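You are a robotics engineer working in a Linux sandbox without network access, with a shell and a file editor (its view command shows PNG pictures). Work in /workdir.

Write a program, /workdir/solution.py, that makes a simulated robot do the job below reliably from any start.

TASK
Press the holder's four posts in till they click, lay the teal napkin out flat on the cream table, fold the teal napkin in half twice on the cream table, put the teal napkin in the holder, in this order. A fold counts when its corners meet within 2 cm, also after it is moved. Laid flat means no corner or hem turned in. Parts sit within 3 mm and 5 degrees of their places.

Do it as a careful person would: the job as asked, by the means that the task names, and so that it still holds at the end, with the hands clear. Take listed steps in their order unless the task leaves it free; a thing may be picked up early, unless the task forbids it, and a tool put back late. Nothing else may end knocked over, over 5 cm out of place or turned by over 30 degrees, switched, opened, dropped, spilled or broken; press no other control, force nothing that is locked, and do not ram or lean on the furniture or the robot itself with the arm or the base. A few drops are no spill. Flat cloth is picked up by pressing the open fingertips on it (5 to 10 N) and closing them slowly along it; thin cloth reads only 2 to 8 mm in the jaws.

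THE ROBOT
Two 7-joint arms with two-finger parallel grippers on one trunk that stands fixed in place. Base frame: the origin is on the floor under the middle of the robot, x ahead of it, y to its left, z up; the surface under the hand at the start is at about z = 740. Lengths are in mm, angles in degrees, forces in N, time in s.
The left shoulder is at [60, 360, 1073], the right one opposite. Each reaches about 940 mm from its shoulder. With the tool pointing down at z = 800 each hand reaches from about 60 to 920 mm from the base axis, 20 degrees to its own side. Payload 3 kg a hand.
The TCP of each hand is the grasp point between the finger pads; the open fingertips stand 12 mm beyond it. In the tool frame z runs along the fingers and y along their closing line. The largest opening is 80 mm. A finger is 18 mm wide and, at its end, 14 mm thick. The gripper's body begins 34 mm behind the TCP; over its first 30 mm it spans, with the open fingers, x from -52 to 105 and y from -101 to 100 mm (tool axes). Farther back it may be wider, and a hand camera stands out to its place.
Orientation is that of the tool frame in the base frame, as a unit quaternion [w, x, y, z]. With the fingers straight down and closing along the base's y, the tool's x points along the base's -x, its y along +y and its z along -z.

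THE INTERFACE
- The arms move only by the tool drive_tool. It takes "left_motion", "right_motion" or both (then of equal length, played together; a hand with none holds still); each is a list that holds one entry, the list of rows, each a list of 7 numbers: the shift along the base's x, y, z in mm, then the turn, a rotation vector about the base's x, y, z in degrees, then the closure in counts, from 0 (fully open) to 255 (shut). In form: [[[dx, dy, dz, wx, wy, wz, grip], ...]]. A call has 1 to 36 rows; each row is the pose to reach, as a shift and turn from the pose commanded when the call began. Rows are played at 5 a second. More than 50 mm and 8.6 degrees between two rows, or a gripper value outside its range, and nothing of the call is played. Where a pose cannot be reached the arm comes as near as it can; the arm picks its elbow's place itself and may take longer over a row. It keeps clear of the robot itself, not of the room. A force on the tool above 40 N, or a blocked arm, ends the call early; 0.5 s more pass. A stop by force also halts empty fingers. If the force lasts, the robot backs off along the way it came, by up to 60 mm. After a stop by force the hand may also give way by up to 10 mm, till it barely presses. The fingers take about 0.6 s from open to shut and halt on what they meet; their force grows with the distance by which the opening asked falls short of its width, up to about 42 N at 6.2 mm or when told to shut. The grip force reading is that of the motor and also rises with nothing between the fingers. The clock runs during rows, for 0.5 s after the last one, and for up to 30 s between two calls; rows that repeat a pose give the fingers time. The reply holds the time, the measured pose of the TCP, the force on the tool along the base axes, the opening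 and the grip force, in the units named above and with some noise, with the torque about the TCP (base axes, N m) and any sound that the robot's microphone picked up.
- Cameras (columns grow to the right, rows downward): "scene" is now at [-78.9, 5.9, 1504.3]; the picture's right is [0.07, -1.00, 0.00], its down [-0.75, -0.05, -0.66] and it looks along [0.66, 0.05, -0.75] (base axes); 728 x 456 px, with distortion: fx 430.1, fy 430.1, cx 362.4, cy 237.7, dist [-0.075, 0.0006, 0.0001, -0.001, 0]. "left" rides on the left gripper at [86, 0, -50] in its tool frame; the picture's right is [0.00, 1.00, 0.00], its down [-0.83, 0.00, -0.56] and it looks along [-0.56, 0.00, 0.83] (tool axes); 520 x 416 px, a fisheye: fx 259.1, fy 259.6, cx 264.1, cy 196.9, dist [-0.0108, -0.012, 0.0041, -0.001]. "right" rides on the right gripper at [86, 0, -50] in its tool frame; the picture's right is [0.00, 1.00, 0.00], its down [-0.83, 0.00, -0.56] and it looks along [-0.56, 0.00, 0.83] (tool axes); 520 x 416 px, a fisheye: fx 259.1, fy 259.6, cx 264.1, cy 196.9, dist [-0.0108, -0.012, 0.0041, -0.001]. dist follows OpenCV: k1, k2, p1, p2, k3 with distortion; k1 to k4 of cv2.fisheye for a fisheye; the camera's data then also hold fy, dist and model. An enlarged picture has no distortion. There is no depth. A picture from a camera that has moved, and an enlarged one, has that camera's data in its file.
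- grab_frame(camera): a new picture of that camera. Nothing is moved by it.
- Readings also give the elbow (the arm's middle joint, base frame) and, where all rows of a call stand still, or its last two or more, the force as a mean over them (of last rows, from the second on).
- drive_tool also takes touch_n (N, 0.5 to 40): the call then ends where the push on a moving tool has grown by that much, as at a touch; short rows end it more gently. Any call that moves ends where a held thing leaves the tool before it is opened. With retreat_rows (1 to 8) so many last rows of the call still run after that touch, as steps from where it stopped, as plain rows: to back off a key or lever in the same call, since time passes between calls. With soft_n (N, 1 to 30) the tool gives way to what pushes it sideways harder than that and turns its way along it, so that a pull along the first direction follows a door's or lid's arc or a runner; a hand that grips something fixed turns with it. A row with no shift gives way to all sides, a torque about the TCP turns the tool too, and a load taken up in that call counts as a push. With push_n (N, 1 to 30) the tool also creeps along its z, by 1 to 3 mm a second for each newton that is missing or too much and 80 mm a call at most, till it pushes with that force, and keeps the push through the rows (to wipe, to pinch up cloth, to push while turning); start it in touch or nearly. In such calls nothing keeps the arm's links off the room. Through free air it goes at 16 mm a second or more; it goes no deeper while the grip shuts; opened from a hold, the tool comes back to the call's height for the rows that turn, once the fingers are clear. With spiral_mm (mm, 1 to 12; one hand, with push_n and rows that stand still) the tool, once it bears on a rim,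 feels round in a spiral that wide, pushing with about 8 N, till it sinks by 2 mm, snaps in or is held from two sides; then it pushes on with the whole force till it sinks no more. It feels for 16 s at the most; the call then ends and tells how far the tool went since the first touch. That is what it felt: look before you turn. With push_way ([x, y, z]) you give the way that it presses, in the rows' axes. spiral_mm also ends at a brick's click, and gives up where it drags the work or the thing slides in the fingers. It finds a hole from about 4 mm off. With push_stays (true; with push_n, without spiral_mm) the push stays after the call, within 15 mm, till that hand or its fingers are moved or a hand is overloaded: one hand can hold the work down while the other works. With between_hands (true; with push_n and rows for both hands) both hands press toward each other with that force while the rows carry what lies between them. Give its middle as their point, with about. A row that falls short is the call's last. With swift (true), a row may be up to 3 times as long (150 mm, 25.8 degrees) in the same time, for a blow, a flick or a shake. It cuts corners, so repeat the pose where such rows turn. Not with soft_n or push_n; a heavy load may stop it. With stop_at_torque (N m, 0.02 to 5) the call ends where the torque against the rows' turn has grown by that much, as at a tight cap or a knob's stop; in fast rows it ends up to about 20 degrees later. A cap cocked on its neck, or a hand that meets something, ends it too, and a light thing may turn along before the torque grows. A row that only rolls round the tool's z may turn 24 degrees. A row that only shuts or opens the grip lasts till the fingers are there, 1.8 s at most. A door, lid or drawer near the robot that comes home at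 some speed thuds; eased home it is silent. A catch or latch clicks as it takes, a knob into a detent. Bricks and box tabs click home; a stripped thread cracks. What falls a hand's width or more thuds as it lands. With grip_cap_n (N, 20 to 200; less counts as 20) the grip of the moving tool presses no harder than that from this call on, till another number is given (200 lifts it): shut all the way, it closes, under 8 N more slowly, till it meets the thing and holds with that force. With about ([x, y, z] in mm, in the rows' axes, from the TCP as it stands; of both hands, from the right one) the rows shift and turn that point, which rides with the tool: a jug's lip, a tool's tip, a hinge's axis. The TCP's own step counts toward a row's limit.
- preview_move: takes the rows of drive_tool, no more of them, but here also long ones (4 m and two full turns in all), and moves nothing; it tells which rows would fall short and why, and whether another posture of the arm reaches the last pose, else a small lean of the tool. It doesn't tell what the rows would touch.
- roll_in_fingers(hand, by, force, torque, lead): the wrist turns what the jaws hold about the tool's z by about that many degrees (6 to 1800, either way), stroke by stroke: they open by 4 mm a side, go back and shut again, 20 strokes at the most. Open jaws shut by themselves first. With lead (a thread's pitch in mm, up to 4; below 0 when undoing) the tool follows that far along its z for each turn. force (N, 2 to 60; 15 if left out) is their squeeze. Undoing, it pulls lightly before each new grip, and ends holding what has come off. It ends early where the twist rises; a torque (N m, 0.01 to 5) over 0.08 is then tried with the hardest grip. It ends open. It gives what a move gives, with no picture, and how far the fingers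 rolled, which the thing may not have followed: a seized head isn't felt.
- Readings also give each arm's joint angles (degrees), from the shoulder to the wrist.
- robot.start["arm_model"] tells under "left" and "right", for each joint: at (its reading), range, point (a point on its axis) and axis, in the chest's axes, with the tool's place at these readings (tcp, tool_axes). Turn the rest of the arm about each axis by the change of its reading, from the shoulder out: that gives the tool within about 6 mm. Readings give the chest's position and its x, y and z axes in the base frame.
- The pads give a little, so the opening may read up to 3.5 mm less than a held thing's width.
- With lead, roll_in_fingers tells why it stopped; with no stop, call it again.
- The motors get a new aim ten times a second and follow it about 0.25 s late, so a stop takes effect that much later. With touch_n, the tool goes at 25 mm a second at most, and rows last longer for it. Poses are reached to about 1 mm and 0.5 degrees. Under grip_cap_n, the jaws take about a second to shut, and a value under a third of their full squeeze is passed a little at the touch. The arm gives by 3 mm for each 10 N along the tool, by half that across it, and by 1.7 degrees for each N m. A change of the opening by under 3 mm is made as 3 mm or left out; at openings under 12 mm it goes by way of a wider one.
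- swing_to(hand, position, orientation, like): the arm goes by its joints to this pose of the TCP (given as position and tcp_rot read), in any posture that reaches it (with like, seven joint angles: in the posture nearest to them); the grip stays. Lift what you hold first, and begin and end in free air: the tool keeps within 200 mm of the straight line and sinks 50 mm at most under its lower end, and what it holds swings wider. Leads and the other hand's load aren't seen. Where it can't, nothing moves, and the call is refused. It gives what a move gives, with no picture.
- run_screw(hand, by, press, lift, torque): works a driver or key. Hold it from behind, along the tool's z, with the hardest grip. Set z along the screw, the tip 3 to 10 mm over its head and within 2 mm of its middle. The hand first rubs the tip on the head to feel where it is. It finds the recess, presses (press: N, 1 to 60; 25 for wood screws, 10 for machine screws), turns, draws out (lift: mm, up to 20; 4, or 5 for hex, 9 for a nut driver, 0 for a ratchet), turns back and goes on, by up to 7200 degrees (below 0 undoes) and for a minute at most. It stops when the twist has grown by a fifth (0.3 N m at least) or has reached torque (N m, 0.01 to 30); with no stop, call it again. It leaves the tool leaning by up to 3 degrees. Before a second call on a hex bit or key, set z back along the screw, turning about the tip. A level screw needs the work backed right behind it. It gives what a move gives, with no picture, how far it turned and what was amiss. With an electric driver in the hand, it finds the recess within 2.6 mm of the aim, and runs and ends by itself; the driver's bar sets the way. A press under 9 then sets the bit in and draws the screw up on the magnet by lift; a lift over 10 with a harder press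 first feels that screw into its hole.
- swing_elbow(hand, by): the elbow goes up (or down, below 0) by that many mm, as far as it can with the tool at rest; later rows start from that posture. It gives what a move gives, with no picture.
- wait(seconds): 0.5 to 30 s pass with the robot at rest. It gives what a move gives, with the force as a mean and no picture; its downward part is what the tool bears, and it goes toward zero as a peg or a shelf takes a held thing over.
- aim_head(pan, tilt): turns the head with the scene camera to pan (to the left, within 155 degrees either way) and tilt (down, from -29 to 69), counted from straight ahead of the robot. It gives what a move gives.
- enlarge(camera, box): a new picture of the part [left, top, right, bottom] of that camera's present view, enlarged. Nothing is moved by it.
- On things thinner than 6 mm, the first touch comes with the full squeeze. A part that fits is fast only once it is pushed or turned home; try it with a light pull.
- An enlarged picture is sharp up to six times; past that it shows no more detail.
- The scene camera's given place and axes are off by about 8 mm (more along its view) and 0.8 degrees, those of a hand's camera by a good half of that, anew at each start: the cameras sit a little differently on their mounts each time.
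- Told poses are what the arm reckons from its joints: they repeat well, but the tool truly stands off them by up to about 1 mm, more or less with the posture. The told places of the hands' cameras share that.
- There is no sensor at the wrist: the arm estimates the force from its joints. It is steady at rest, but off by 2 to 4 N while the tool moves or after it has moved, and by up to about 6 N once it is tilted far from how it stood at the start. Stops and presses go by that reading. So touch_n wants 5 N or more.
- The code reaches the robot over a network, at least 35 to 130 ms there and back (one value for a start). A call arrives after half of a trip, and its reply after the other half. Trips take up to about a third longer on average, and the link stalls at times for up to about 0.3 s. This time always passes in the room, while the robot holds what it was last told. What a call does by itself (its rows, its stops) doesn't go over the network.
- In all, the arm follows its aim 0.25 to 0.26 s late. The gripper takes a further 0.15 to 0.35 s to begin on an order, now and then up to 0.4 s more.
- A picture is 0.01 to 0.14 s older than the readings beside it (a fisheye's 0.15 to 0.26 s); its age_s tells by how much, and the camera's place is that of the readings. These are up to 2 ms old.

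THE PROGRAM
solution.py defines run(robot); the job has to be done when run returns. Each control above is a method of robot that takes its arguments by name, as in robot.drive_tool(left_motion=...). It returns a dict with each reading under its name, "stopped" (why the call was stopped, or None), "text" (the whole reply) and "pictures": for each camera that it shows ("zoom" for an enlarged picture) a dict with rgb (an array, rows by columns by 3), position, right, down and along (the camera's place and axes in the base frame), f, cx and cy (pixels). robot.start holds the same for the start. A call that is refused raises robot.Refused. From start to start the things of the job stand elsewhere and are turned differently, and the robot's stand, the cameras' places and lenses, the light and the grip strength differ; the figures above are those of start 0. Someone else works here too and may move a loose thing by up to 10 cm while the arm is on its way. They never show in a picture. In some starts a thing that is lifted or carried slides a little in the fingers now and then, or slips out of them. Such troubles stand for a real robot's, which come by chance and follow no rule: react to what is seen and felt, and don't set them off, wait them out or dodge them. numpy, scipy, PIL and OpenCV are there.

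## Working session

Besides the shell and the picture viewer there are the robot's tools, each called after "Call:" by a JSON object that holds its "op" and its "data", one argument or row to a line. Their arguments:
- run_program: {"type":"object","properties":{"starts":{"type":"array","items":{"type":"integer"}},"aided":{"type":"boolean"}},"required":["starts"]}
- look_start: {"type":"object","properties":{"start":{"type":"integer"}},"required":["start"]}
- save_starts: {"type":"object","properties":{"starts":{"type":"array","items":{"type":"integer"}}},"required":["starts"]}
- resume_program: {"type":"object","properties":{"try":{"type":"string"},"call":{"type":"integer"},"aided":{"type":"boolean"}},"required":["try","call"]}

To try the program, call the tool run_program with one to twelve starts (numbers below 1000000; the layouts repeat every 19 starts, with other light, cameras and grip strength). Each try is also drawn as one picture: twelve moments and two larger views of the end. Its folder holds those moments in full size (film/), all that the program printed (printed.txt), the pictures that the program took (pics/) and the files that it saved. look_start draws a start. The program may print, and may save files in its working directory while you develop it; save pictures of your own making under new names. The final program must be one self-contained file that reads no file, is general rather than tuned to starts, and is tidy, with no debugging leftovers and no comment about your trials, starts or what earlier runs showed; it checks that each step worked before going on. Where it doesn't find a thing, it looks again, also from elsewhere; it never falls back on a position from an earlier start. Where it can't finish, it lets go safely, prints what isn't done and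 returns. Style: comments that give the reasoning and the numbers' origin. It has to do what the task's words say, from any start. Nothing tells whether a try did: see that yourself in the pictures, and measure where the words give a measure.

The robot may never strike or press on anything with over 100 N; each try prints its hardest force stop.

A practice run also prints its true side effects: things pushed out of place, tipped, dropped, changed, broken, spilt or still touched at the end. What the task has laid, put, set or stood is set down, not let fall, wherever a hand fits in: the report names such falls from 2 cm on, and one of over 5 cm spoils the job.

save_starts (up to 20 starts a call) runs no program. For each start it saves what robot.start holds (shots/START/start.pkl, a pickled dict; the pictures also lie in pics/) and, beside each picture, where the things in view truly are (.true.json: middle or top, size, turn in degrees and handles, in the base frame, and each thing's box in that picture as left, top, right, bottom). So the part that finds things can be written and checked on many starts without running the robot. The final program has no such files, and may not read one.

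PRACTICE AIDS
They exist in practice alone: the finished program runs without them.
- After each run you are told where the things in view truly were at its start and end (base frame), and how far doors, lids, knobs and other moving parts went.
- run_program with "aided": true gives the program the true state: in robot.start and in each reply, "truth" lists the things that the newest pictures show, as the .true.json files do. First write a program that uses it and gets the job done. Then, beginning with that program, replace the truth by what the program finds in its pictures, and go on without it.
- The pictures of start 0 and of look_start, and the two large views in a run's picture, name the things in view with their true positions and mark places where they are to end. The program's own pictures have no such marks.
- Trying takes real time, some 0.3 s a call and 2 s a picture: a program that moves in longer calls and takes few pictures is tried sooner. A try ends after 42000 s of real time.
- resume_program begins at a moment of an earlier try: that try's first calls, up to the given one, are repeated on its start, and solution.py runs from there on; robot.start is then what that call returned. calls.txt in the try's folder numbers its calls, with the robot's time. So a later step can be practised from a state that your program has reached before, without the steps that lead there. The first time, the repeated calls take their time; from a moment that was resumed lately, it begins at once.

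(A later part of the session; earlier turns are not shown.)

View /workdir/v/a.png

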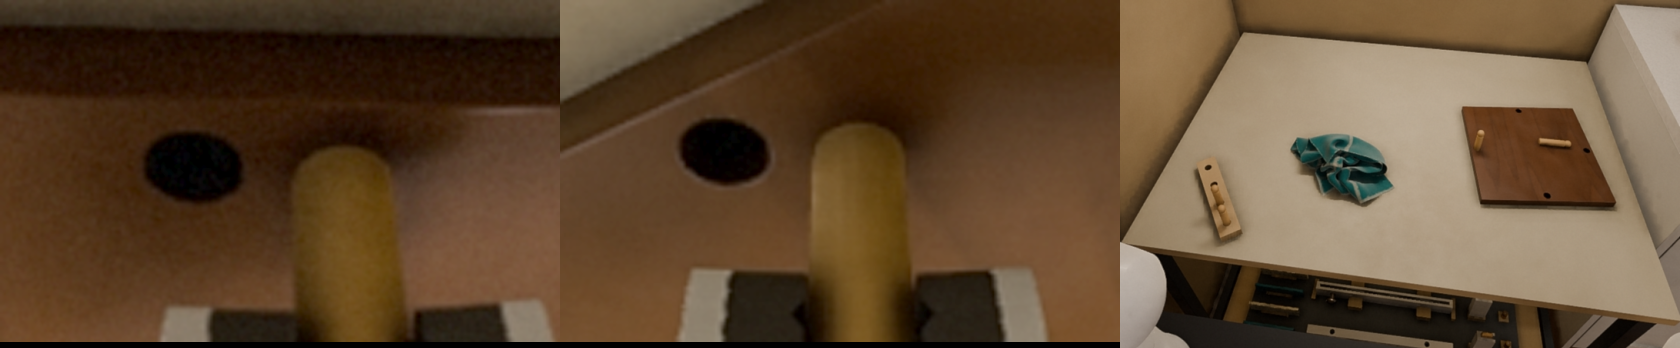

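```bash
cd /workdir && grep -n -v '   holder \[\|mounts\|   block \[\|as was asked\|   lying\|   bar\|examine' runs/015_start13/log.txt | sed 's/; the commanded pose.*{/ {/; s/stopped in //; s/  */ /g; s/lean \[[^]]*\]//; s/np.float64//g; s/array//g' | awk -F: '$1>150' | cut -c1-140 | head -24; grep "lying" runs/015_start13/log.txt | grep -n "0.6[0-9]" | cut -c1-200; ls runs/01[235]_*/pics/*zoom.png | tr '\n' ' '
```

```text
154: post [592.8 -78.6] score [0.24, 0.28]
156: post [581.7 -69.7] score [0.24, 0.28]
157: post [579.2 -77.2] score [0.25, 0.29]
161: post [ 560.4 -163.4] score [0.26, 0.31]
163: post [ 545.4 -208.8] score [0.2, 0.29]
164: post [ 544.4 -208.8] score [0.21, 0.26]
168: post [674.1 -51.7] score [0.02, 0.14]
170: post [727. 19.2] score [0.0, 0.0]
171: post [727. 19.2] score [0.0, 0.0]
175: post [739.6 -76.5] score [0.03, 0.23]
177: post [786.1 -0.4] score [0.0, 0.0]
178: post [786.1 -0.4] score [0.0, 0.0]
182: post [666.5 13.7] score [0.0, 0.0]
184: post [667.8 25. ] score [0.0, 0.0]
185: post [667.8 25. ] score [0.0, 0.0]
189: post [846.6 -51.6] score [0.0, 0.0]
191: post [836.2 -36.7] score [0.0, 0.0]
192: post [836.2 -36.7] score [0.0, 0.0]
196: post [585.4 -84.3] score [0.2, 0.23]
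198: post [580.9 -74.5] score [0.26, 0.23]
199: post [583.1 -66. ] score [0.28, 0.27]
203: post [ 789.8 -195.7] score [0.2, 0.17]
205: post [ 768.7 -174.8] score [0.16, 0.17]
206: post [ 806.7 -137.1] score [0.15, 0.1]
15:   lying [(array([462.1,   2.7,  17.5]), 0.62), (array([462.1,   2.2, 197.5]), 0.58)]
35:   lying [(array([ 713.4, -288.2,    1. ]), 0.68), (array([ 711.4, -288.2,  183. ]), 0.71)]
runs/012_start32/pics/055_zoom.png runs/013_start1/pics/004_zoom.png runs/013_start1/pics/050_zoom.png runs/013_start1/pics/067_zoom.png runs/013_start1/pics/153_zoom.png runs/013_start15/pics/004_zoom.png runs/013_start15/pics/048_zoom.png runs/013_start15/pics/232_zoom.png runs/013_start15/pics/363_zoom.png runs/013_start15/pics/580_zoom.png runs/013_start32/pics/006_zoom.png runs/013_start32/pics/057_zoom.png runs/013_start32/pics/073_zoom.png runs/013_start32/pics/091_zoom.png runs/013_start32/pics/105_zoom.png runs/013_start32/pics/120_zoom.png runs/013_start32/pics/135_zoom.png runs/013_start32/pics/150_zoom.png runs/013_start32/pics/167_zoom.png runs/013_start32/pics/181_zoom.png runs/013_start32/pics/195_zoom.png runs/013_start32/pics/210_zoom.png runs/013_start32/pics/282_zoom.png runs/013_start32/pics/297_zoom.png runs/013_start32/pics/313_zoom.png runs/013_start32/pics/333_zoom.png runs/013_start32/pics/353_zoom.png runs/013_start32/pics/367_zoom.png runs/013_start7/pics/004_zoom.png runs/013_start7/pics/051_zoom.png runs/013_start7/pics/059_zoom.png runs/013_start7/pics/067_zoom.png runs/013_start7/pics/075_zoom.png runs/013_start7/pics/083_zoom.png runs/013_start7/pics/091_zoom.png runs/013_start7/pics/099_zoom.png runs/013_start7/pics/107_zoom.png runs/013_start7/pics/115_zoom.png runs/013_start7/pics/123_zoom.png runs/013_start7/pics/131_zoom.png runs/013_start7/pics/138_zoom.png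 runs/013_start7/pics/145_zoom.png runs/013_start7/pics/152_zoom.png runs/013_start7/pics/159_zoom.png runs/013_start7/pics/166_zoom.png runs/013_start7/pics/173_zoom.png runs/013_start7/pics/180_zoom.png runs/013_start7/pics/187_zoom.png runs/015_start1/pics/006_zoom.png runs/015_start13/pics/005_zoom.png runs/015_start13/pics/252_zoom.png runs/015_start13/pics/388_zoom.png runs/015_start15/pics/005_zoom.png runs/015_start17/pics/005_zoom.png runs/015_start5/pics/006_zoom.png runs/015_start5/pics/114_zoom.png runs/015_start7/pics/006_zoom.png 
```

```bash
cd /workdir && cat > /tmp/lying.py <<'E'
import sys; sys.path.insert(0,'/workdir/src')
from dev import *
import glob,re,ast
m=load_mod()
def cases():
    out=[]
    for d in ('012_start32','013_start1','013_start15','013_start32','015_start13'):
        d='/workdir/runs/'+d
        try: mo=mounts(d)
        except Exception: mo=mounts('/workdir/runs/011_start32')
        L=[l for l in open(d+'/log.txt') if l.startswith(('  loose','  examine'))]
        posts=set()
        for l in L:
            tr=ast.literal_eval(l[l.rindex('[(['):].strip()) if '[([' in l else []
            posts|={(tuple(t[0]),t[2]) for t in tr if t[1]==90}
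        for c,yaw in sorted(posts):
            fs=[]
            for f in sorted(glob.glob(d+'/pics/*_left.png')+glob.glob(d+'/pics/*_right.png')):
                p=json.load(open(f[:-4]+'.json'))
                if np.hypot(*(np.array(p['position'][:2])-c[:2]))<140 and p['position'][2]<960:
                    v=m.View(pic(f),mo['left' if 'left' in f else 'right']); cr=np.median(m.tints(v)[100:200].reshape(-1,3),0)
                    if m.seen(v,np.array(c)) and m.tints(v)[tuple(v.project(np.array(c)).astype(int)[::-1])][1]>0: fs.append((f,v))
            out+=[(f,v,np.array(c),yaw) for f,v in fs]
    return out
if __name__=='__main__':
    ims=[]
    cs=cases(); print(len(cs))
    keep=[]
    for f,v,c,yaw in cs:
        cream=m.cream_of(v,m.placed(m.rectangle(690,990),(670,20,0)))
        best=max((m.find_lying_post(v,cream,np.r_[c[:2],a],c[2]-7) for a in (yaw+90,)),key=lambda x:x[1])
        if best[1]<0.5: continue
        pose=best[0]; keep.append((f,c,yaw,pose))
        g=np.dstack(np.meshgrid(np.arange(-45,45,.25),np.arange(-14,14,.25)))
        P=np.dstack([m.placed(g,pose),np.full(g.shape[:2],c[2])])
        im=v.sample(P); ims.append(np.clip(255*(im/255.)**.7,0,255)); print(f[14:],c,yaw,pose,round(best[1],2))
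    pickle.dump(keep,open('/tmp/lying.pkl','wb'))
    sheet(ims,4)
E
python3 /tmp/lying.py
```

```text
97
013_start1/pics/155_left.png [345. -94. 747.] 0.0 [345. -94. 271.] 0.61
013_start1/pics/069_left.png [748.  97. 747.] 132.0 [750.   96.5 402. ] 0.72
013_start1/pics/052_left.png [753. 173. 747.] -50.0 [754.5 171.5  40. ] 0.7
013_start15/pics/234_right.png [431.  33. 747.] -128.0 [429.  34. 141.] 0.63
013_start15/pics/533_left.png [431.  33. 747.] -128.0 [420.5  13.  139. ] 0.54
013_start15/pics/582_left.png [510.   7. 765.] -117.0 [510.5   7.5 -27. ] 0.67
013_start15/pics/366_right.png [573. -14. 765.] 42.0 [570.5 -12.5 131. ] 0.62
013_start15/pics/545_left.png [573. -14. 765.] 42.0 [591.5  -6.  314. ] 0.55
013_start15/pics/563_left.png [573. -14. 765.] 42.0 [590.5  -5.  315. ] 0.54
013_start15/pics/698_left.png [573. -14. 765.] 42.0 [585.  -1. 135.] 0.51
013_start15/pics/050_left.png [695. 132. 747.] -172.0 [694.  131.5 -84. ] 0.62
013_start32/pics/285_right.png [615. -96. 765.] -145.0 [616.5 -96.5 -54. ] 0.66
013_start32/pics/299_right.png [615. -96. 765.] -145.0 [617.  -96.5 -54. ] 0.66
013_start32/pics/320_right.png [615. -96. 765.] -145.0 [616. -95. 125.] 0.75
013_start32/pics/340_right.png [615. -96. 765.] -145.0 [616. -95. 125.] 0.75
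013_start32/pics/356_right.png [615. -96. 765.] -145.0 [616.5 -96.  -54. ] 0.66
013_start32/pics/369_right.png [615. -96. 765.] -145.0 [616.5 -96.5 -54. ] 0.66
013_start32/pics/285_right.png [616. -97. 765.] -146.0 [616.5 -96.5 -54. ] 0.66
013_start32/pics/299_right.png [616. -97. 765.] -146.0 [617.  -96.5 -54. ] 0.66
013_start32/pics/320_right.png [616. -97. 765.] -146.0 [616. -95. 125.] 0.75
013_start32/pics/340_right.png [616. -97. 765.] -146.0 [616. -95. 125.] 0.75
013_start32/pics/356_right.png [616. -97. 765.] -146.0 [616.5 -96.  -54. ] 0.66
013_start32/pics/369_right.png [616. -97. 765.] -146.0 [616.5 -96.5 -54. ] 0.66
013_start32/pics/216_left.png [768. 128. 747.] -94.0 [767.5 128.   -3. ] 0.66
015_start13/pics/288_left.png [460.   2. 747.] -72.0 [460.5   1.5 198. ] 0.64
015_start13/pics/421_right.png [ 712. -288.  765.] -86.0 [ 713.  -286.5  183. ] 0.72
015_start13/pics/425_right.png [ 712. -288.  765.] -86.0 [ 711.  -288.5  183. ] 0.71
```

View /workdir/v/a.png

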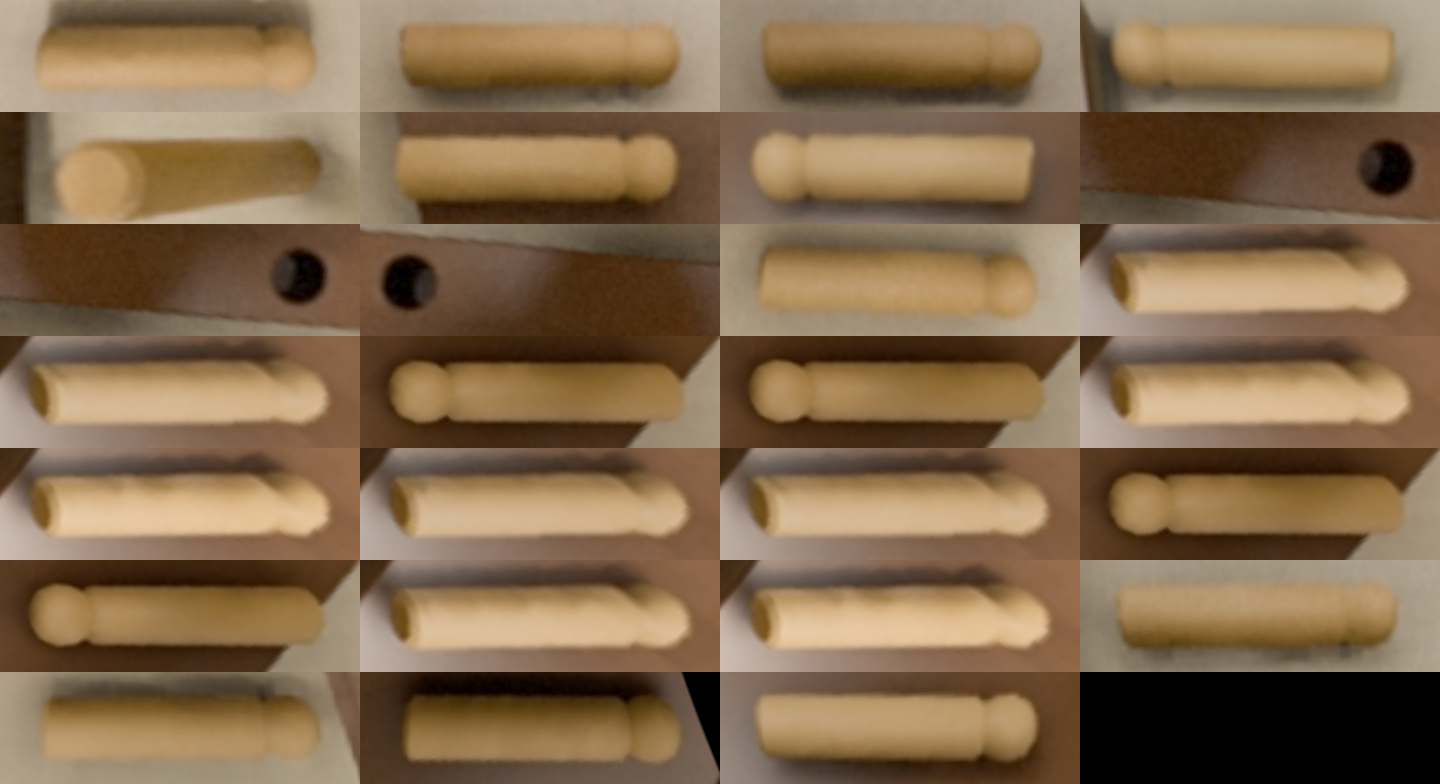

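```bash
cd /workdir && cat > /tmp/bar.py <<'E'
import sys; sys.path.insert(0,'/workdir/src')
from dev import *
m=load_mod()
C=[('013_start1/pics/050',1,(753,173,747)),('013_start1/pics/067',1,(748,97,747)),('013_start1/pics/153',1,(345,-94,747)),('013_start15/pics/048',15,(695,132,747)),('013_start15/pics/232',15,(431,33,747)),('013_start15/pics/363',15,(573,-14,765)),('013_start15/pics/580',15,(510,7,765)),('013_start32/pics/282',13,(615,-96,765)),('013_start32/pics/057',13,(768,128,747)),('013_start7/pics/051',7,(686,299,747)),('015_start13/pics/252',13,(460,2,747)),('015_start13/pics/388',13,(712,-288,765)),('015_start5/pics/114',5,(623,-328,765))]
if __name__=='__main__':
  ims=[]
  for f,s,c in C:
    d='runs/'+f.split('/')[0]; v=m.View(pic('runs/'+f+'_zoom'),mounts(d)['scene'])
    T=np.r_[layout(s)['cream table']['top'][:2],0]
    cream=m.cream_of(v,m.placed(m.rectangle(690,990),T)); t=m.tints(v,cream)
    u=v.project(np.array(c,float)).astype(int)
    print(f,t[u[1]-1:u[1]+2,u[0]-1:u[0]+2].reshape(-1,3).mean(0).round(2).tolist())
    if f[-3:] in('114','252','388','363'):
        ims+=[v.rgb[:,150:],np.clip(t[:,150:,0]/.5,0,1)*255,np.clip(t[:,150:,1]/.5+.2,0,1)*255,np.clip(t[:,150:,2]/1.5+.8,0,1)*255]
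  sheet(ims,4,400)
E
python3 /tmp/bar.py
```

```text
013_start1/pics/050 [0.18000000715255737, 0.30000001192092896, -0.14000000059604645]
013_start1/pics/067 [0.1599999964237213, 0.25999999046325684, -0.07000000029802322]
013_start1/pics/153 [0.23000000417232513, 0.41999998688697815, -0.3700000047683716]
013_start15/pics/048 [0.12999999523162842, 0.20000000298023224, -0.0]
013_start15/pics/232 [0.12999999523162842, 0.20000000298023224, 0.03999999910593033]
013_start15/pics/363 [0.12999999523162842, 0.1899999976158142, 0.03999999910593033]
013_start15/pics/580 [0.12999999523162842, 0.18000000715255737, 0.07000000029802322]
013_start32/pics/282 [0.12999999523162842, 0.17000000178813934, -0.009999999776482582]
013_start32/pics/057 [0.11999999731779099, 0.15000000596046448, 0.019999999552965164]
013_start7/pics/051 [0.14000000059604645, 0.20000000298023224, -0.07999999821186066]
015_start13/pics/252 [0.20000000298023224, 0.41999998688697815, -0.28999999165534973]
015_start13/pics/388 [0.15000000596046448, 0.2199999988079071, -0.05000000074505806]
015_start5/pics/114 [0.17000000178813934, 0.25999999046325684, -0.20999999344348907]
```

View /workdir/v/a.png

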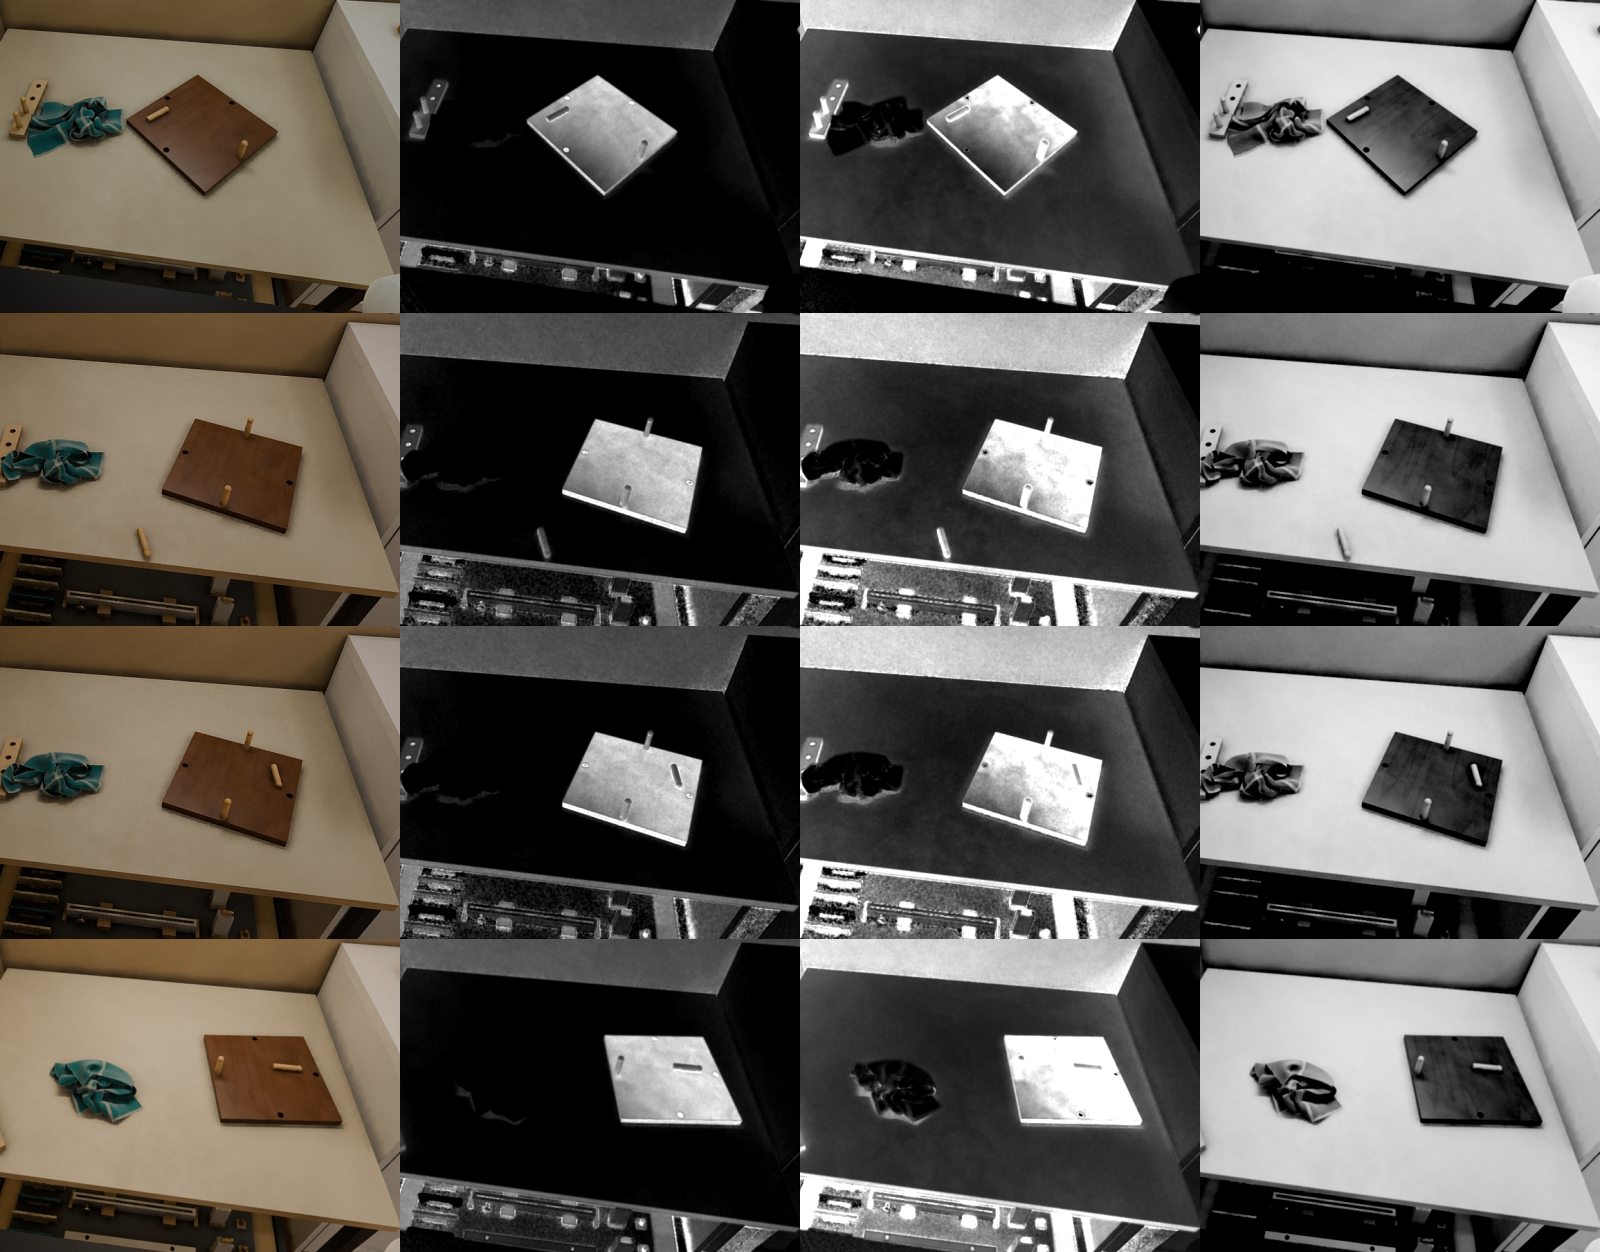

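```bash
cd /workdir && cat > /tmp/ed.py <<'E'
def sub(path, old, new, cnt=1):
    t=open(path).read()
    assert t.count(old)>=1, (path, old[:60])
    open(path,'w').write(t.replace(old,new) if cnt==0 else t.replace(old,new,cnt))
def between(path, a, b, new):
    t=open(path).read(); i=t.index(a); j=t.index(b,i) if b else len(t)
    open(path,'w').write(t[:i]+new+t[j:])
A,B,C,D,E_,F,G=['/workdir/src/%s.py'%n for n in('a_core','b_vision','c_room','d_posts','e_shape','f_cloth','g_main')]
E
python3 - <<'E'
import sys; sys.path.insert(0,'/tmp')
from ed import *
between(B,'def find_lying_post(','def find_beech_bar(','''def yellowness(colours):
    """How much yellower than the table a colour is for its brightness: lit beech 0.15 to 0.25, all else under 0."""
    return colours[..., 1] + 0.55 * np.minimum(colours[..., 2], 0)


def find_lying_post(view, cream, guess, level):
    """The pose (middle, angle from foot to ball) of the post lying near a guessed one, and its score."""
    colours, pose = tints(view, cream), guess
    for half, step, turns in ((18.0, 1.5, range(-12, 13, 4)), (2.0, 0.5, range(-3, 4))):
        middles = Chart(pose, half, step).grid(level + POST_RADIUS).reshape(-1, 3)
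        angles = [pose[2] + turn + flip for turn in turns for flip in (0, 180)]
        axes = [np.tile(at(heading(angle), 0), (len(middles), 1)) for angle in angles]
        score = np.array([post_contrast(view, colours, middles - POST_LENGTH / 2 * a, a).prod(1) for a in axes])
        i, k = np.unravel_index(score.argmax(), score.shape)
        pose = np.r_[middles[k, :2], angles[i]]
    strip = placed(np.dstack(np.meshgrid(np.arange(-30, 30.1, 0.5), np.arange(-7, 7.1, 0.5))), pose)
    strip = view.sample(np.dstack([strip, np.full(strip.shape[:2], level + POST_RADIUS)]), colours)
    # The ball's end is the one with the neck, a crease 12 mm in from the end.
    crease = np.linalg.norm(ndimage.gaussian_filter(strip, (2, 2, 0), order=(0, 2, 0)).mean(0), axis=-1)
    if crease[9:27].max() > crease[-27:-9].max():
        pose[2] += 180
    log("   lying", pose, round(score.max() ** 0.25, 2), "crease", round(crease[9:27].max() * 1000, 1), round(crease[-27:-9].max() * 1000, 1), "yellow", round(float(np.median(yellowness(strip))), 2))  # DEV
    return pose, score.max() ** 0.25 * (np.median(yellowness(strip)) > 0.05)


''')
between(B,'    """The pose of the post-sized patch of beech','    score *= seen(view, grid)','''    """The pose of the post-sized patch of beech outside the known things (sets of points), or None."""
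    chart = Chart(table, np.array([345.0, 495.0]), 2.0)
    grid = chart.grid(TABLE_Z + 12)
    score = np.clip(yellowness(view.sample(grid, tints(view, cream))) / 0.1 - 0.3, 0, 1)
''')
sub(B,'rectangle(TABLE_SIZE[0] - 60, TABLE_SIZE[1] - 50), table))\n    for points','rectangle(TABLE_SIZE[0] - 24, TABLE_SIZE[1] - 30), table))\n    for points')
E
cat > /tmp/t6.py <<'E'
import sys; sys.path[:0]=['/workdir/src','/tmp']
from dev import *
import os; os.environ['V']='1'
m=load_mod()
from bar import C
for f,c,yaw,pose in pickle.load(open('/tmp/lying.pkl','rb'))[:27]:
    if c[0]==616: continue
    d=f.split('/pics')[0]; v=m.View(pic(f),mounts(d)['left' if 'left' in f else 'right'])
    cream=m.cream_of(v,m.placed(m.rectangle(690,990),(670,20,0)))
    print(f[14:-4],end=''); m.find_lying_post(v,cream,np.r_[c[:2],yaw+90],c[2]-7)
for f,s,c in C:
    d='runs/'+f.split('/')[0]; v=m.View(pic('runs/'+f+'_zoom'),mounts(d)['scene']); L=layout(s)
    T=np.r_[L['cream table']['top'][:2],0]; cream=m.cream_of(v,m.placed(m.rectangle(690,990),T))
    B=L['drilled block']; bp=np.r_[B['centre'][:2],B['yaw']+90]
    known=[np.array([m.at(p,z) for p in m.placed(m.rectangle(220,70),bp) for z in (740,815)])]
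    out=[]; m.log=lambda *a: out.append(a[1:])
    for k in range(4):
        bar=m.find_beech_bar(v,cream,T,known)
        if bar is None: break
        known.append(np.array([m.at(p,752) for p in m.placed(m.rectangle(70,16),bar)]))
    print(f,c,[(o[0].astype(int).tolist(),o[1]) for o in out])
E
python3 /tmp/t6.py
```

```text
013_start1/pics/155_left   lying [345. -94. 271.] 0.61 crease 1.2 8.4 yellow 0.2
013_start1/pics/069_left   lying [750.   96.5 402. ] 0.72 crease 2.4 5.7 yellow 0.28
013_start1/pics/052_left   lying [754.5 171.5  40. ] 0.7 crease 3.6 7.5 yellow 0.27
013_start15/pics/234_right   lying [429.  34. 321.] 0.63 crease 5.9 0.6 yellow 0.23
013_start15/pics/533_left   lying [420.5  13.  139. ] 0.54 crease 2.2 3.1 yellow 0.37
013_start15/pics/582_left   lying [510.5   7.5 -27. ] 0.67 crease 1.4 12.1 yellow 0.28
013_start15/pics/366_right   lying [570.5 -12.5 671. ] 0.62 crease 8.9 0.7 yellow 0.24
013_start15/pics/545_left   lying [591.5  -6.  314. ] 0.55 crease 7.2 16.8 yellow -0.14
013_start15/pics/563_left   lying [590.5  -5.  315. ] 0.54 crease 5.2 15.2 yellow -0.16
013_start15/pics/698_left   lying [585.  -1. 315.] 0.51 crease 17.9 7.4 yellow -0.11
013_start15/pics/050_left   lying [694.  131.5 276. ] 0.62 crease 0.9 8.9 yellow 0.24
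013_start32/pics/285_right   lying [616.5 -96.5 -54. ] 0.66 crease 1.0 4.6 yellow 0.18
013_start32/pics/299_right   lying [617.  -96.5 -54. ] 0.66 crease 1.4 4.8 yellow 0.18
013_start32/pics/320_right   lying [616.5 -95.5 305. ] 0.75 crease 21.8 1.3 yellow 0.24
013_start32/pics/340_right   lying [616. -95. 305.] 0.75 crease 17.7 1.0 yellow 0.24
013_start32/pics/356_right   lying [616.5 -96.  -54. ] 0.66 crease 1.3 5.5 yellow 0.18
013_start32/pics/369_right   lying [616.5 -96.5 -54. ] 0.66 crease 1.3 5.4 yellow 0.17
013_start32/pics/216_left   lying [767.5 128.   -3. ] 0.66 crease 2.6 4.8 yellow 0.28
015_start13/pics/288_left   lying [460.5   1.5 198. ] 0.64 crease 1.3 5.3 yellow 0.25
015_start13/pics/421_right   lying [ 713.  -286.5  183. ] 0.72 crease 2.7 17.6 yellow 0.28
015_start13/pics/425_right   lying [ 711.  -288.5  183. ] 0.71 crease 1.1 16.9 yellow 0.27
013_start1/pics/050 (753, 173, 747) [([749, 173, 37], 0.88), ([793, -191, 52], 0.06)]
013_start1/pics/067 (748, 97, 747) [([741, 97, 37], 0.84), ([713, -279, 7], 0.04)]
013_start1/pics/153 (345, -94, 747) [([345, -93, 90], 0.96), ([595, -89, 172], 0.85), ([791, -195, 37], 0.06)]
013_start15/pics/048 (695, 132, 747) [([691, 127, 97], 0.85), ([669, -171, 30], 0.0)]
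013_start15/pics/232 (431, 33, 747) [([429, 33, 142], 0.92), ([401, -269, 150], 0.75), ([645, -187, 30], 0.0)]
013_start15/pics/363 (573, -14, 765) [([587, -17, 135], 0.89), ([495, -221, 157], 0.84), ([711, -141, 52], 0.24)]
013_start15/pics/580 (510, 7, 765) [([521, 7, 150], 0.87), ([487, -227, 157], 0.81), ([703, -115, 37], 0.12)]
013_start32/pics/282 (615, -96, 765) [([629, -99, 127], 0.82), ([607, -171, 165], 0.81), ([837, -137, 75], 0.06)]
013_start32/pics/057 (768, 128, 747) [([763, 125, 0], 0.81), ([843, -123, 75], 0.09)]
013_start7/pics/051 (686, 299, 747) [([679, 295, 90], 0.82), ([627, -125, 60], 0.01)]
015_start13/pics/252 (460, 2, 747) [([467, 3, 15], 0.9), ([609, -169, 165], 0.9), ([855, -241, 165], 0.83), ([835, -157, 97], 0.12)]
015_start13/pics/388 (712, -288, 765) [([609, -169, 165], 0.91), ([857, -241, 165], 0.84), ([727, -293, 7], 0.83), ([843, -141, 75], 0.17)]
015_start5/pics/114 (623, -328, 765) [([621, -163, 165], 0.86), ([639, -335, 90], 0.77), ([719, -193, 97], 0.45), ([597, -359, 82], 0.39)]
```

```bash
cd /workdir && python3 - <<'E'
import sys; sys.path.insert(0,'/tmp')
from ed import *
sub(B,'return pose if share > 0.25 else None\n\n\ndef beech_map','return pose if share > 0.3 else None\n\n\ndef beech_map')
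between(D,'    def push_down(self, hand, force):','    def stand(self','''    def push_down(self, hand, force):
        """Pushes straight down with shut jaws till the hand sinks no more, and returns the TCP's height."""
        for _ in range(5):
            self.rig.set_jaws([hand], 0.0, rest=4, push_n=force, push_way=STRAIGHT_DOWN)
            log("  push", force, self.rig.pose(hand), self.rig.force(hand), "t", self.rig.now["time_s"])  # DEV
            if self.rig.force(hand)[2] > 0.8 * force or not self.rig.opening[hand] + self.rig.width(hand) + 1:
                break
        return self.rig.pose(hand).p[2]

    def bear(self, hand, pose):
        """Lowers the held post till its foot bears.

        It begins 34 mm up, since the post may have slid down in the fingers. A touch can be
        a false one, so a push finishes the way.
        """
        self.rig.go({hand: pose.moved(34 * UP)}, rest=1)
        self.rig.go({hand: pose.moved(-16 * UP)}, touch_n=6)
        if self.room.holds_post(hand):
            self.push_down(hand, LIGHT_PUSH)

''')
sub(D,' or not self.rig.opening[hand] + self.rig.width(hand) + 1','')
between(D,'        over = pose.moved(at(hole - foot, 4.0))','    def press_home(','''        # The hole takes the foot within 1 mm. Across the view the picture is that good; along it the
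        # foot's bevel makes it look 1.2 mm farther off, and the rest is felt for. The foot is set down
        # afresh each time, since rubbing it over the rim would turn the post in the jaws.
        ahead = heading(pose.yaw)
        for along, across in [(1.2 + a, 0) for a in (0, 1.5, -1.5, -3, 3, -4.5, 4.5, -6)] + [(1.2, 1.3), (1.2, -1.3)]:
            over = pose.moved(at(hole - foot + along * ahead + across * left_of(ahead), 3.5))
            self.rig.follow({hand: [self.rig.pose(hand).at_height(over.p[2]), over]}, speed=50, rest=1)
            self.room.settle(hand, over)
            if not self.room.holds_post(hand):
                return False
            depth = pose.p[2] - self.push_down(hand, LIGHT_PUSH)
            if 0.7 < depth < 5:     # on the bevel
                depth = pose.p[2] - self.push_down(hand, 14)
            if depth >= 5:          # it drops 10 mm before it meets the catch
                return True
        return False

''')
sub(D,'            self.push_down(hand, 5)\n            self.push_down(hand, 30)','            self.push_down(hand, LIGHT_PUSH)\n            self.push_down(hand, 30)')
sub(D,'STRAIGHT_DOWN = [0.0, 0.0, -1.0]\n','STRAIGHT_DOWN = [0.0, 0.0, -1.0]\nLIGHT_PUSH = 9.0    # well over the 4 N by which the force reading may be off\n')
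sub(D,'for side in (1, -1, 1, -1):','for side in (1, -1, 1):')
sub(D,'''                if room.level_at(place) == level:
                    fits.append((score, False, place, z))''','''                nearest = min(range(4), key=lambda k: dist(place, holes[k]))
                if dist(place, holes[nearest]) < 25 and nearest in room.seated:
                    continue
                if room.level_at(place) == level and (dist(place, holes[nearest]) < 5) == (z < level):
                    fits.append((score, False, place, z))''')
sub(D,'''        close, cream, fits = room.look(hand), room.cream[hand], []
''','''        close, cream, holes, fits = room.look(hand), room.cream[hand], placed(HOLES, room.holder), []
''')
sub(D,'LOOSE_SEEN = 0.52   # where no post is known to be: true ones score from 0.6, edges of other things up to 0.5','LOOSE_SEEN = 0.5    # where no post is known to be: true ones score from 0.6, edges of other things under 0.5')
E
grep -n "set_in\|def insert" src/d_posts.py
```

```text
214:    def set_in(self, hand, place):
219:        log("  set_in hole", hole, "foot", foot, round(score, 2), pose, devtruth(self.rig, "beech post"))  # DEV
254:    def insert(self, hand, hole):
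273:            if self.room.holds_post(hand) and self.set_in(hand, found):
```

```bash
cd /workdir && cat > src/e_shape.py <<'E'
# ---- Making out the napkin ----

NAPKIN = 360.0


class Outline:
    """The napkin's outline in one view, as it would lie at one height."""

    def __init__(self, view, cream, chart, allowed, level=TABLE_Z + 2):
        self.view, self.chart, self.level = view, chart, level
        grid = chart.grid(level)
        self.colours = view.sample(grid, tints(view, cream))
        self.known = seen(view, grid) & allowed
        teal = ((self.colours[..., 0] < -0.15) & self.known).astype(np.uint8)
        # Closing by 14 mm bridges the pale lines of its pattern.
        size = 2 * round(7 / chart.step) + 1
        teal = cv2.morphologyEx(teal, cv2.MORPH_CLOSE, cv2.getStructuringElement(cv2.MORPH_ELLIPSE, (size, size)))
        contours = cv2.findContours(teal, cv2.RETR_EXTERNAL, cv2.CHAIN_APPROX_NONE)[0]
        self.area, self.points = 0.0, np.zeros((0, 2))
        if contours:
            contour = max(contours, key=cv2.contourArea)
            self.area = cv2.contourArea(contour) * chart.step ** 2
            points = ndimage.gaussian_filter1d(chart.places(contour[:, 0]), 1.5, axis=0, mode="wrap")
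            way = np.r_[0, np.cumsum(np.linalg.norm(np.roll(points, -1, 0) - points, axis=1))]
            marks = np.arange(0, way[-1], 2.0)
            self.points = np.c_[[np.interp(marks, way[:-1], column, period=way[-1]) for column in points.T]].T
        self.mask = chart.mask(self.points) if self.area else teal > 0

    @property
    def middle(self):
        return self.chart.places(np.argwhere(self.mask).mean(0)[::-1])

    def tips(self):
        """(place, outward angle, opening angle) of the outline's points, judged over 40 mm to each side."""
        back, ahead = np.roll(self.points, 20, 0) - self.points, np.roll(self.points, -20, 0) - self.points
        back, ahead = (v / np.linalg.norm(v, axis=1, keepdims=True) for v in (back, ahead))
        turn = np.degrees(np.arctan2(ahead[:, 0] * back[:, 1] - ahead[:, 1] * back[:, 0], np.sum(ahead * back, 1)))
        opening = (turn * np.sign(cv2.contourArea(self.points.astype(np.float32), True))) % 360
        sharp = (opening == ndimage.minimum_filter1d(opening, 25, mode="wrap")) & (opening < 140)
        return [(self.points[i], angle_of(-back[i] - ahead[i]), opening[i]) for i in np.flatnonzero(sharp)]
E
cat > src/f_cloth.py <<'E'
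# ---- Handling cloth ----

PINCH_JAWS = 30.0
PINCH_PUSH = 7.0
TOUCH_Z = TABLE_Z + TIP     # the TCP with the fingertips on the table
HOVER_Z = 850.0
HANG_Z = 1160.0


class Hands:
    """Pinches, carries and lets go of the napkin."""

    def __init__(self, room):
        self.room, self.rig = room, room.rig

    def footprint(self, pose):
        return cv2.convexHull((pose.p + HAND_BODY @ pose.rot.T)[:, :2].astype(np.float32))

    def clear(self, hand, pose):
        """Whether a hand may stand there: within reach, and off the walls and the holder's posts."""
        if not reaches(hand, pose) or self.room.wall_gap(pose) < 0:
            return False
        if pose.p[2] > HOLDER_GRIP_Z:
            return True
        return all(cv2.pointPolygonTest(self.footprint(pose), tuple(map(float, post)), True) < -14
                   for post in placed(HOLES, self.room.holder))

    def apart(self, poses):
        """Whether two hands keep 15 mm between them."""
        a, b = (self.footprint(pose) for pose in poses)
        return all(cv2.pointPolygonTest(one, tuple(map(float, p)), True) < -15
                   for one, other in ((a, b), (b, a))
                   for t in (0, 0.25, 0.5, 0.75) for p in (other + t * (np.roll(other, 1, 0) - other))[:, 0])

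    def stances(self, hand, place, angle):
        """(cost, pose) of the ways to pinch at a place with the jaws closing across that angle, cheapest first."""
        out = []
        for turn in (0, 15, -15, 30, -30, 50, -50, 70, -70, 90):
            for half in range(-2, 3):
                yaw = wrap(angle, 180) + turn + 180 * half
                for tilt in (0, 12, -15, -28):
                    pose = tilted(at(place, TOUCH_Z), yaw, tilt)
                    if self.clear(hand, pose):
                        out.append((abs(turn) + abs(tilt) + 0.1 * abs(yaw - bearing(hand, place)), pose))
                        break
        return sorted(out, key=lambda option: option[0])

    def holds(self, hand):
        return self.rig.width(hand) > 0.5

    def hover(self, poses, jaws=PINCH_JAWS):
        ways = {h: [pose.at_height(max(min(self.rig.pose(h).p[2], 1000.0), TRAVEL_Z)), pose.at_height(HOVER_Z)]
                for h, pose in poses.items()}
        return not self.rig.follow(ways, speed=225, opening=jaws, rest=1)["stopped"]

    def pinch(self, poses, push=PINCH_PUSH):
        self.rig.go({h: pose.moved(22 * UP) for h, pose in poses.items()}, speed=150)
        for hand, pose in poses.items():
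            self.rig.go({hand: pose.moved(-3 * UP)}, touch_n=6)
            self.rig.set_jaws([hand], self.rig.opening[hand], rest=3, push_n=push, push_way=STRAIGHT_DOWN)
            z, f = self.rig.pose(hand).p[2], self.rig.force(hand)  # DEV
            self.rig.set_jaws([hand], 0.0, rows=7, rest=2, push_n=push, push_way=STRAIGHT_DOWN)
            log("  pinch", hand, pose, "z", z, "F", f, "->", self.rig.pose(hand).p, "w", self.rig.width(hand), "t", self.rig.now["time_s"])  # DEV
        self.rig.go({h: self.rig.pose(h).moved(15 * UP) for h in poses}, speed=60)
        return all(map(self.holds, poses))

    def let_go(self, hands, jaws=40.0):
        self.rig.set_jaws(hands, jaws, rows=3)
        self.rig.follow({h: [self.rig.pose(h).moved(30 * UP), self.rig.pose(h).at_height(TRAVEL_Z + 55)] for h in hands},
                        speed=130)
E
cat > src/z2.py <<'E'
SAVED=[]
def nap(rig):
    t=rig.now.get('truth') or []; t=t['things'] if isinstance(t,dict) else t
    return next((x for x in t if x['name']=='teal napkin'),None)
def see(room,tag):
    room.park()
    v=room.look_closely(placed(rectangle(620,640),(room.x0,room.y0,0)))
    chart=Chart(room.table,np.array([345.,495.]),1.5)
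    o=Outline(v,room.cream['scene'],chart,np.ones(chart.shape,bool))
    n=nap(room.rig)
    SAVED.append(dict(tag=tag,picture=v.picture,mount=room.rig.mount['scene'],cream=room.cream['scene'],truth=n,table=room.table,holder=room.holder,block=room.block))
    pickle.dump(SAVED,open('seen.pkl','wb'))
    log('SEE',tag,'area',round(o.area/NAPKIN**2,3),devtruth(room.rig,'teal napkin'),'t',room.rig.now['time_s'])
    return o,n
def zone(room):
    low=placed(rectangle(270,270),room.holder)[:,1].max(); high=placed(rectangle(*BLOCK_SIZE),room.block)[:,1].min()
    room.y0=min(low+270,max((low+high)/2,high-225)); room.near=room.table[0]-345
    room.far=min(60+math.sqrt(765**2-(room.y0-160+360)**2),780); room.x0=room.far-150
def pair_poses(hands,tips,inset=30):
    tips=sorted(tips,key=lambda t:-t[0][1]); best=None
    for order in (tips,tips[::-1]):
        line=angle_of(order[0][0]-order[1][0])
        if not -10<wrap(line-90)+90<190: continue
        opts=[]
        for h,t in zip(HANDS,order):
            d=wrap(t[1]-(line if h=='left' else line+180)); swing=wrap(90-line)+np.clip(d,-45,45)-d
            opts.append([(c,p,p.yaw+swing) for c,p in hands.stances(h,t[0]-inset*heading(t[1]),t[1]) if all(reaches(h,Pose([x,hands.room.y0+SIDE[h]*160,900],p.yaw+swing)) for x in (400,700))][:8])
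        for a in opts[0]:
            for b in opts[1]:
                if (best is None or a[0]+b[0]<best[0]) and hands.apart([a[1],b[1]]): best=(a[0]+b[0],{'left':a[1],'right':b[1]},{'left':a[2],'right':b[2]})
    return best
def spread(room,hands,poses,yaws):
    rig=room.rig
    hands.hover(poses); [rig.look(h) for h in poses]
    if not hands.pinch(poses): hands.let_go(HANDS); return
    gap=dist(poses['left'].p,poses['right'].p)
    def both(x,z,g): return {h:Pose([x,room.y0+SIDE[h]*g/2,z],yaws[h]) for h in HANDS}
    xs=max(room.near-30,330); xh=max(room.near+90,450)
    up={h:rig.pose(h).at_height(950) for h in HANDS}
    rig.follow({h:[up[h],both(xh,HANG_Z,gap-10)[h]] for h in HANDS},rest=2)
    for _ in range(3):
        rig.go(both(xh,HANG_Z,520),touch_n=7,speed=25)
        rig.wait(0.5); f=[rig.force(h)[1] for h in HANDS]; gap=dist(rig.pose('left').p,rig.pose('right').p)
        log('  stretch',round(gap),f,[rig.width(h) for h in HANDS])
        if f[1]-f[0]>8 or gap>515: break
    gap-=12
    rig.go(both(xh,HANG_Z,gap),speed=60); rig.look('scene')
    way=[both(xs,HANG_Z-20,gap),both(xs+30,TOUCH_Z+330,gap),both(room.far-70,TOUCH_Z+45,gap),both(room.far,TOUCH_Z+6,gap)]
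    while not all(hands.clear(h,p) for h,p in way[-1].items()) and way[-1]['left'].p[0]>600:
        for k in (-1,-2): way[k]={h:p.moved([-10,0,0]) for h,p in way[k].items()}
    rig.go(way[0],speed=100,rest=3)
    rig.follow({h:[w[h] for w in way[1:]] for h in HANDS},speed=130,rest=1)
    log('  laid',[rig.pose(h) for h in HANDS],[rig.width(h) for h in HANDS],[rig.force(h) for h in HANDS])
    hands.let_go(HANDS)
def flatten(room,hands):
    for r in range(6):
        o,n=see(room,f'round{r}')
        if n['lies_open']>0.97: return o,n
        tips=o.tips(); C=np.array(n['own_corners'])
        match={k:t for k in range(4) for t in tips if dist(t[0],C[k,:2])<16 and C[k,2]<760 and not any(dist(C[j],C[k])<35 for j in range(4) if j!=k)}
        best=None
        for k in range(4):
            if k in match and (k+1)%4 in match and r>0:
                p=pair_poses(hands,[match[k],match[(k+1)%4]])
                if p:
                    c=p[0]-0.2*(p[1]['left'].p[0]+p[1]['right'].p[0])+0.5*abs(angle_of(p[1]['left'].p-p[1]['right'].p)-90)
                    if best is None or c<best[0]: best=(c,*p[1:],'adjacent')
        if best is None:
            for a,b in sorted(((a,b) for i,a in enumerate(tips) for b in tips[:i]),key=lambda ab:-dist(ab[0][0],ab[1][0])+0.5*(ab[0][2]+ab[1][2])):
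                p=pair_poses(hands,[a,b])
                if p: best=(*p,'far tips'); break
        if best is None: log('no pair'); return None,None
        log(' choice',best[3],list(match))
        spread(room,hands,best[1],best[2])
    o,n=see(room,'last')
    return (o,n) if n['lies_open']>0.97 else (None,None)
def run(robot):
    t0=time.time()
    room=Room(robot); hands=Hands(room)
    try:
        ok=room.survey() or room.survey()
        log('survey',ok,room.table,room.holder,room.block,room.rig.now['time_s'])
        Posts(room).run()
        log('posts done',room.rig.now['time_s'])
        aside=np.array([np.clip(room.holder[0],room.table[0]-195,660), room.table[1]-495+142, 90*round(room.holder[2]/90)])
        print('aside',room.slide_holder(aside),round(time.time()-t0), room.rig.now['time_s'])
        pickle.dump(dict(mount=room.rig.mount,cream=room.cream,table=room.table,holder=room.holder,block=room.block,home=room.home,seated=room.seated),open('state.pkl','wb'))
        zone(room); log('zone',room.y0,room.near,room.far)
        flatten(room,hands)
    except Trouble as e:
        print('trouble',e)
    room.park(); room.look('scene')
    print(room.seated, round(time.time()-t0), room.rig.now['time_s'])
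E
python3 src/build.py z2.py; python3 - <<'E'
import sys; sys.path.insert(0,'/workdir/src')
from dev import *
m=load_mod()
exec(open('/workdir/src/z2.py').read(),m.__dict__)
import types,time
for d,f,s in (('015_start5','114',5),('015_start13','252',13)):
    d='/workdir/runs/'+d; v=m.View(pic(d+f'/pics/{f}_zoom'),mounts(d)['scene']); L=layout(s)
    T=np.r_[L['cream table']['top'][:2],0]; cream=m.cream_of(v,m.placed(m.rectangle(690,990),T))
    room=m.Room.__new__(m.Room); room.rig=None; room.table=T; room.holder=np.array([600,-335,0.]); room.block=np.array([500,380,10.]); m.zone(room)
    chart=m.Chart(T,np.array([345.,495.]),1.5); t0=time.time()
    o=m.Outline(v,cream,chart,np.ones(chart.shape,bool)); tips=o.tips(); print(o.area,[(t[0].round().tolist(),round(t[1]),round(t[2])) for t in tips],L['teal napkin']['own_corners'])
    a,b=max(((a,b) for a in tips for b in tips),key=lambda ab:m.dist(ab[0][0],ab[1][0]))
    print(m.pair_poses(m.Hands(room),[a,b]),time.time()-t0,room.y0,room.far)
E
```

```text
1425 lines
25953.75 [([571.0, 254.0], 60, 98), ([441.0, 163.0], 151, 112), ([433.0, 78.0], -171, 131), ([472.0, 23.0], -101, 97)] [[424.0, 162.0, 741.0], [468.0, 17.0, 742.0], [467.0, 158.0, 798.0], [529.0, 254.0, 741.0]]
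(10.871821972655484, {'left': <[556.3 228.1 752. ] yaw 60 lean [0. 0.]>, 'right': <[478.2  52.6 752. ] yaw 79 lean [0. 0.]>}, {'left': np.float64(82.85987922552621), 'right': np.float64(102.03791531855018)}) 0.055463552474975586 70.0 775.768817426409
25771.5 [([679.0, 347.0], 54, 118), ([604.0, 323.0], 169, 99), ([608.0, 244.0], 144, 114), ([602.0, 192.0], -166, 137), ([643.0, 120.0], -127, 113), ([712.0, 118.0], -53, 103), ([747.0, 173.0], -27, 135)] [[589.0, 203.0, 741.0], [706.0, 115.0, 753.0], [639.0, 191.0, 812.0], [574.0, 306.0, 779.0]]
(156.49977981298076, {'left': <[633.4 317.7 752. ] yaw -41 lean [ 0. -0.]>, 'right': <[694.4 141.7 752. ] yaw 217 lean [12.  9.]>}, {'left': np.float64(-75.0), 'right': np.float64(188.96489125897492)}) 0.049742937088012695 70.0 775.768817426409
```

```bash
cd /workdir && python3 - <<'E'
import sys; sys.path.insert(0,'/tmp')
from ed import *
sub(F,'''        return all(cv2.pointPolygonTest(self.footprint(pose)''','''        fingers = placed(rectangle(24, PINCH_JAWS + 34), (*pose.p[:2], pose.yaw)).astype(np.float32)
        if any(cv2.intersectConvexConvex(fingers, placed(rectangle(*size), where).astype(np.float32))[0] > 0
               for size, where in ((BLOCK_SIZE, self.room.block), ((HOLDER_SIDE,) * 2, self.room.holder))):
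            return False
        return all(cv2.pointPolygonTest(self.footprint(pose)''')
sub('/workdir/src/z2.py',"room.far=min(60+","room.far=min(60+")
sub('/workdir/src/z2.py',"        print('aside',room.slide_holder(aside),","        room.refind_block(); print('aside',room.slide_holder(aside),")
E
python3 src/build.py z2.py
```

```text
1429 lines
```

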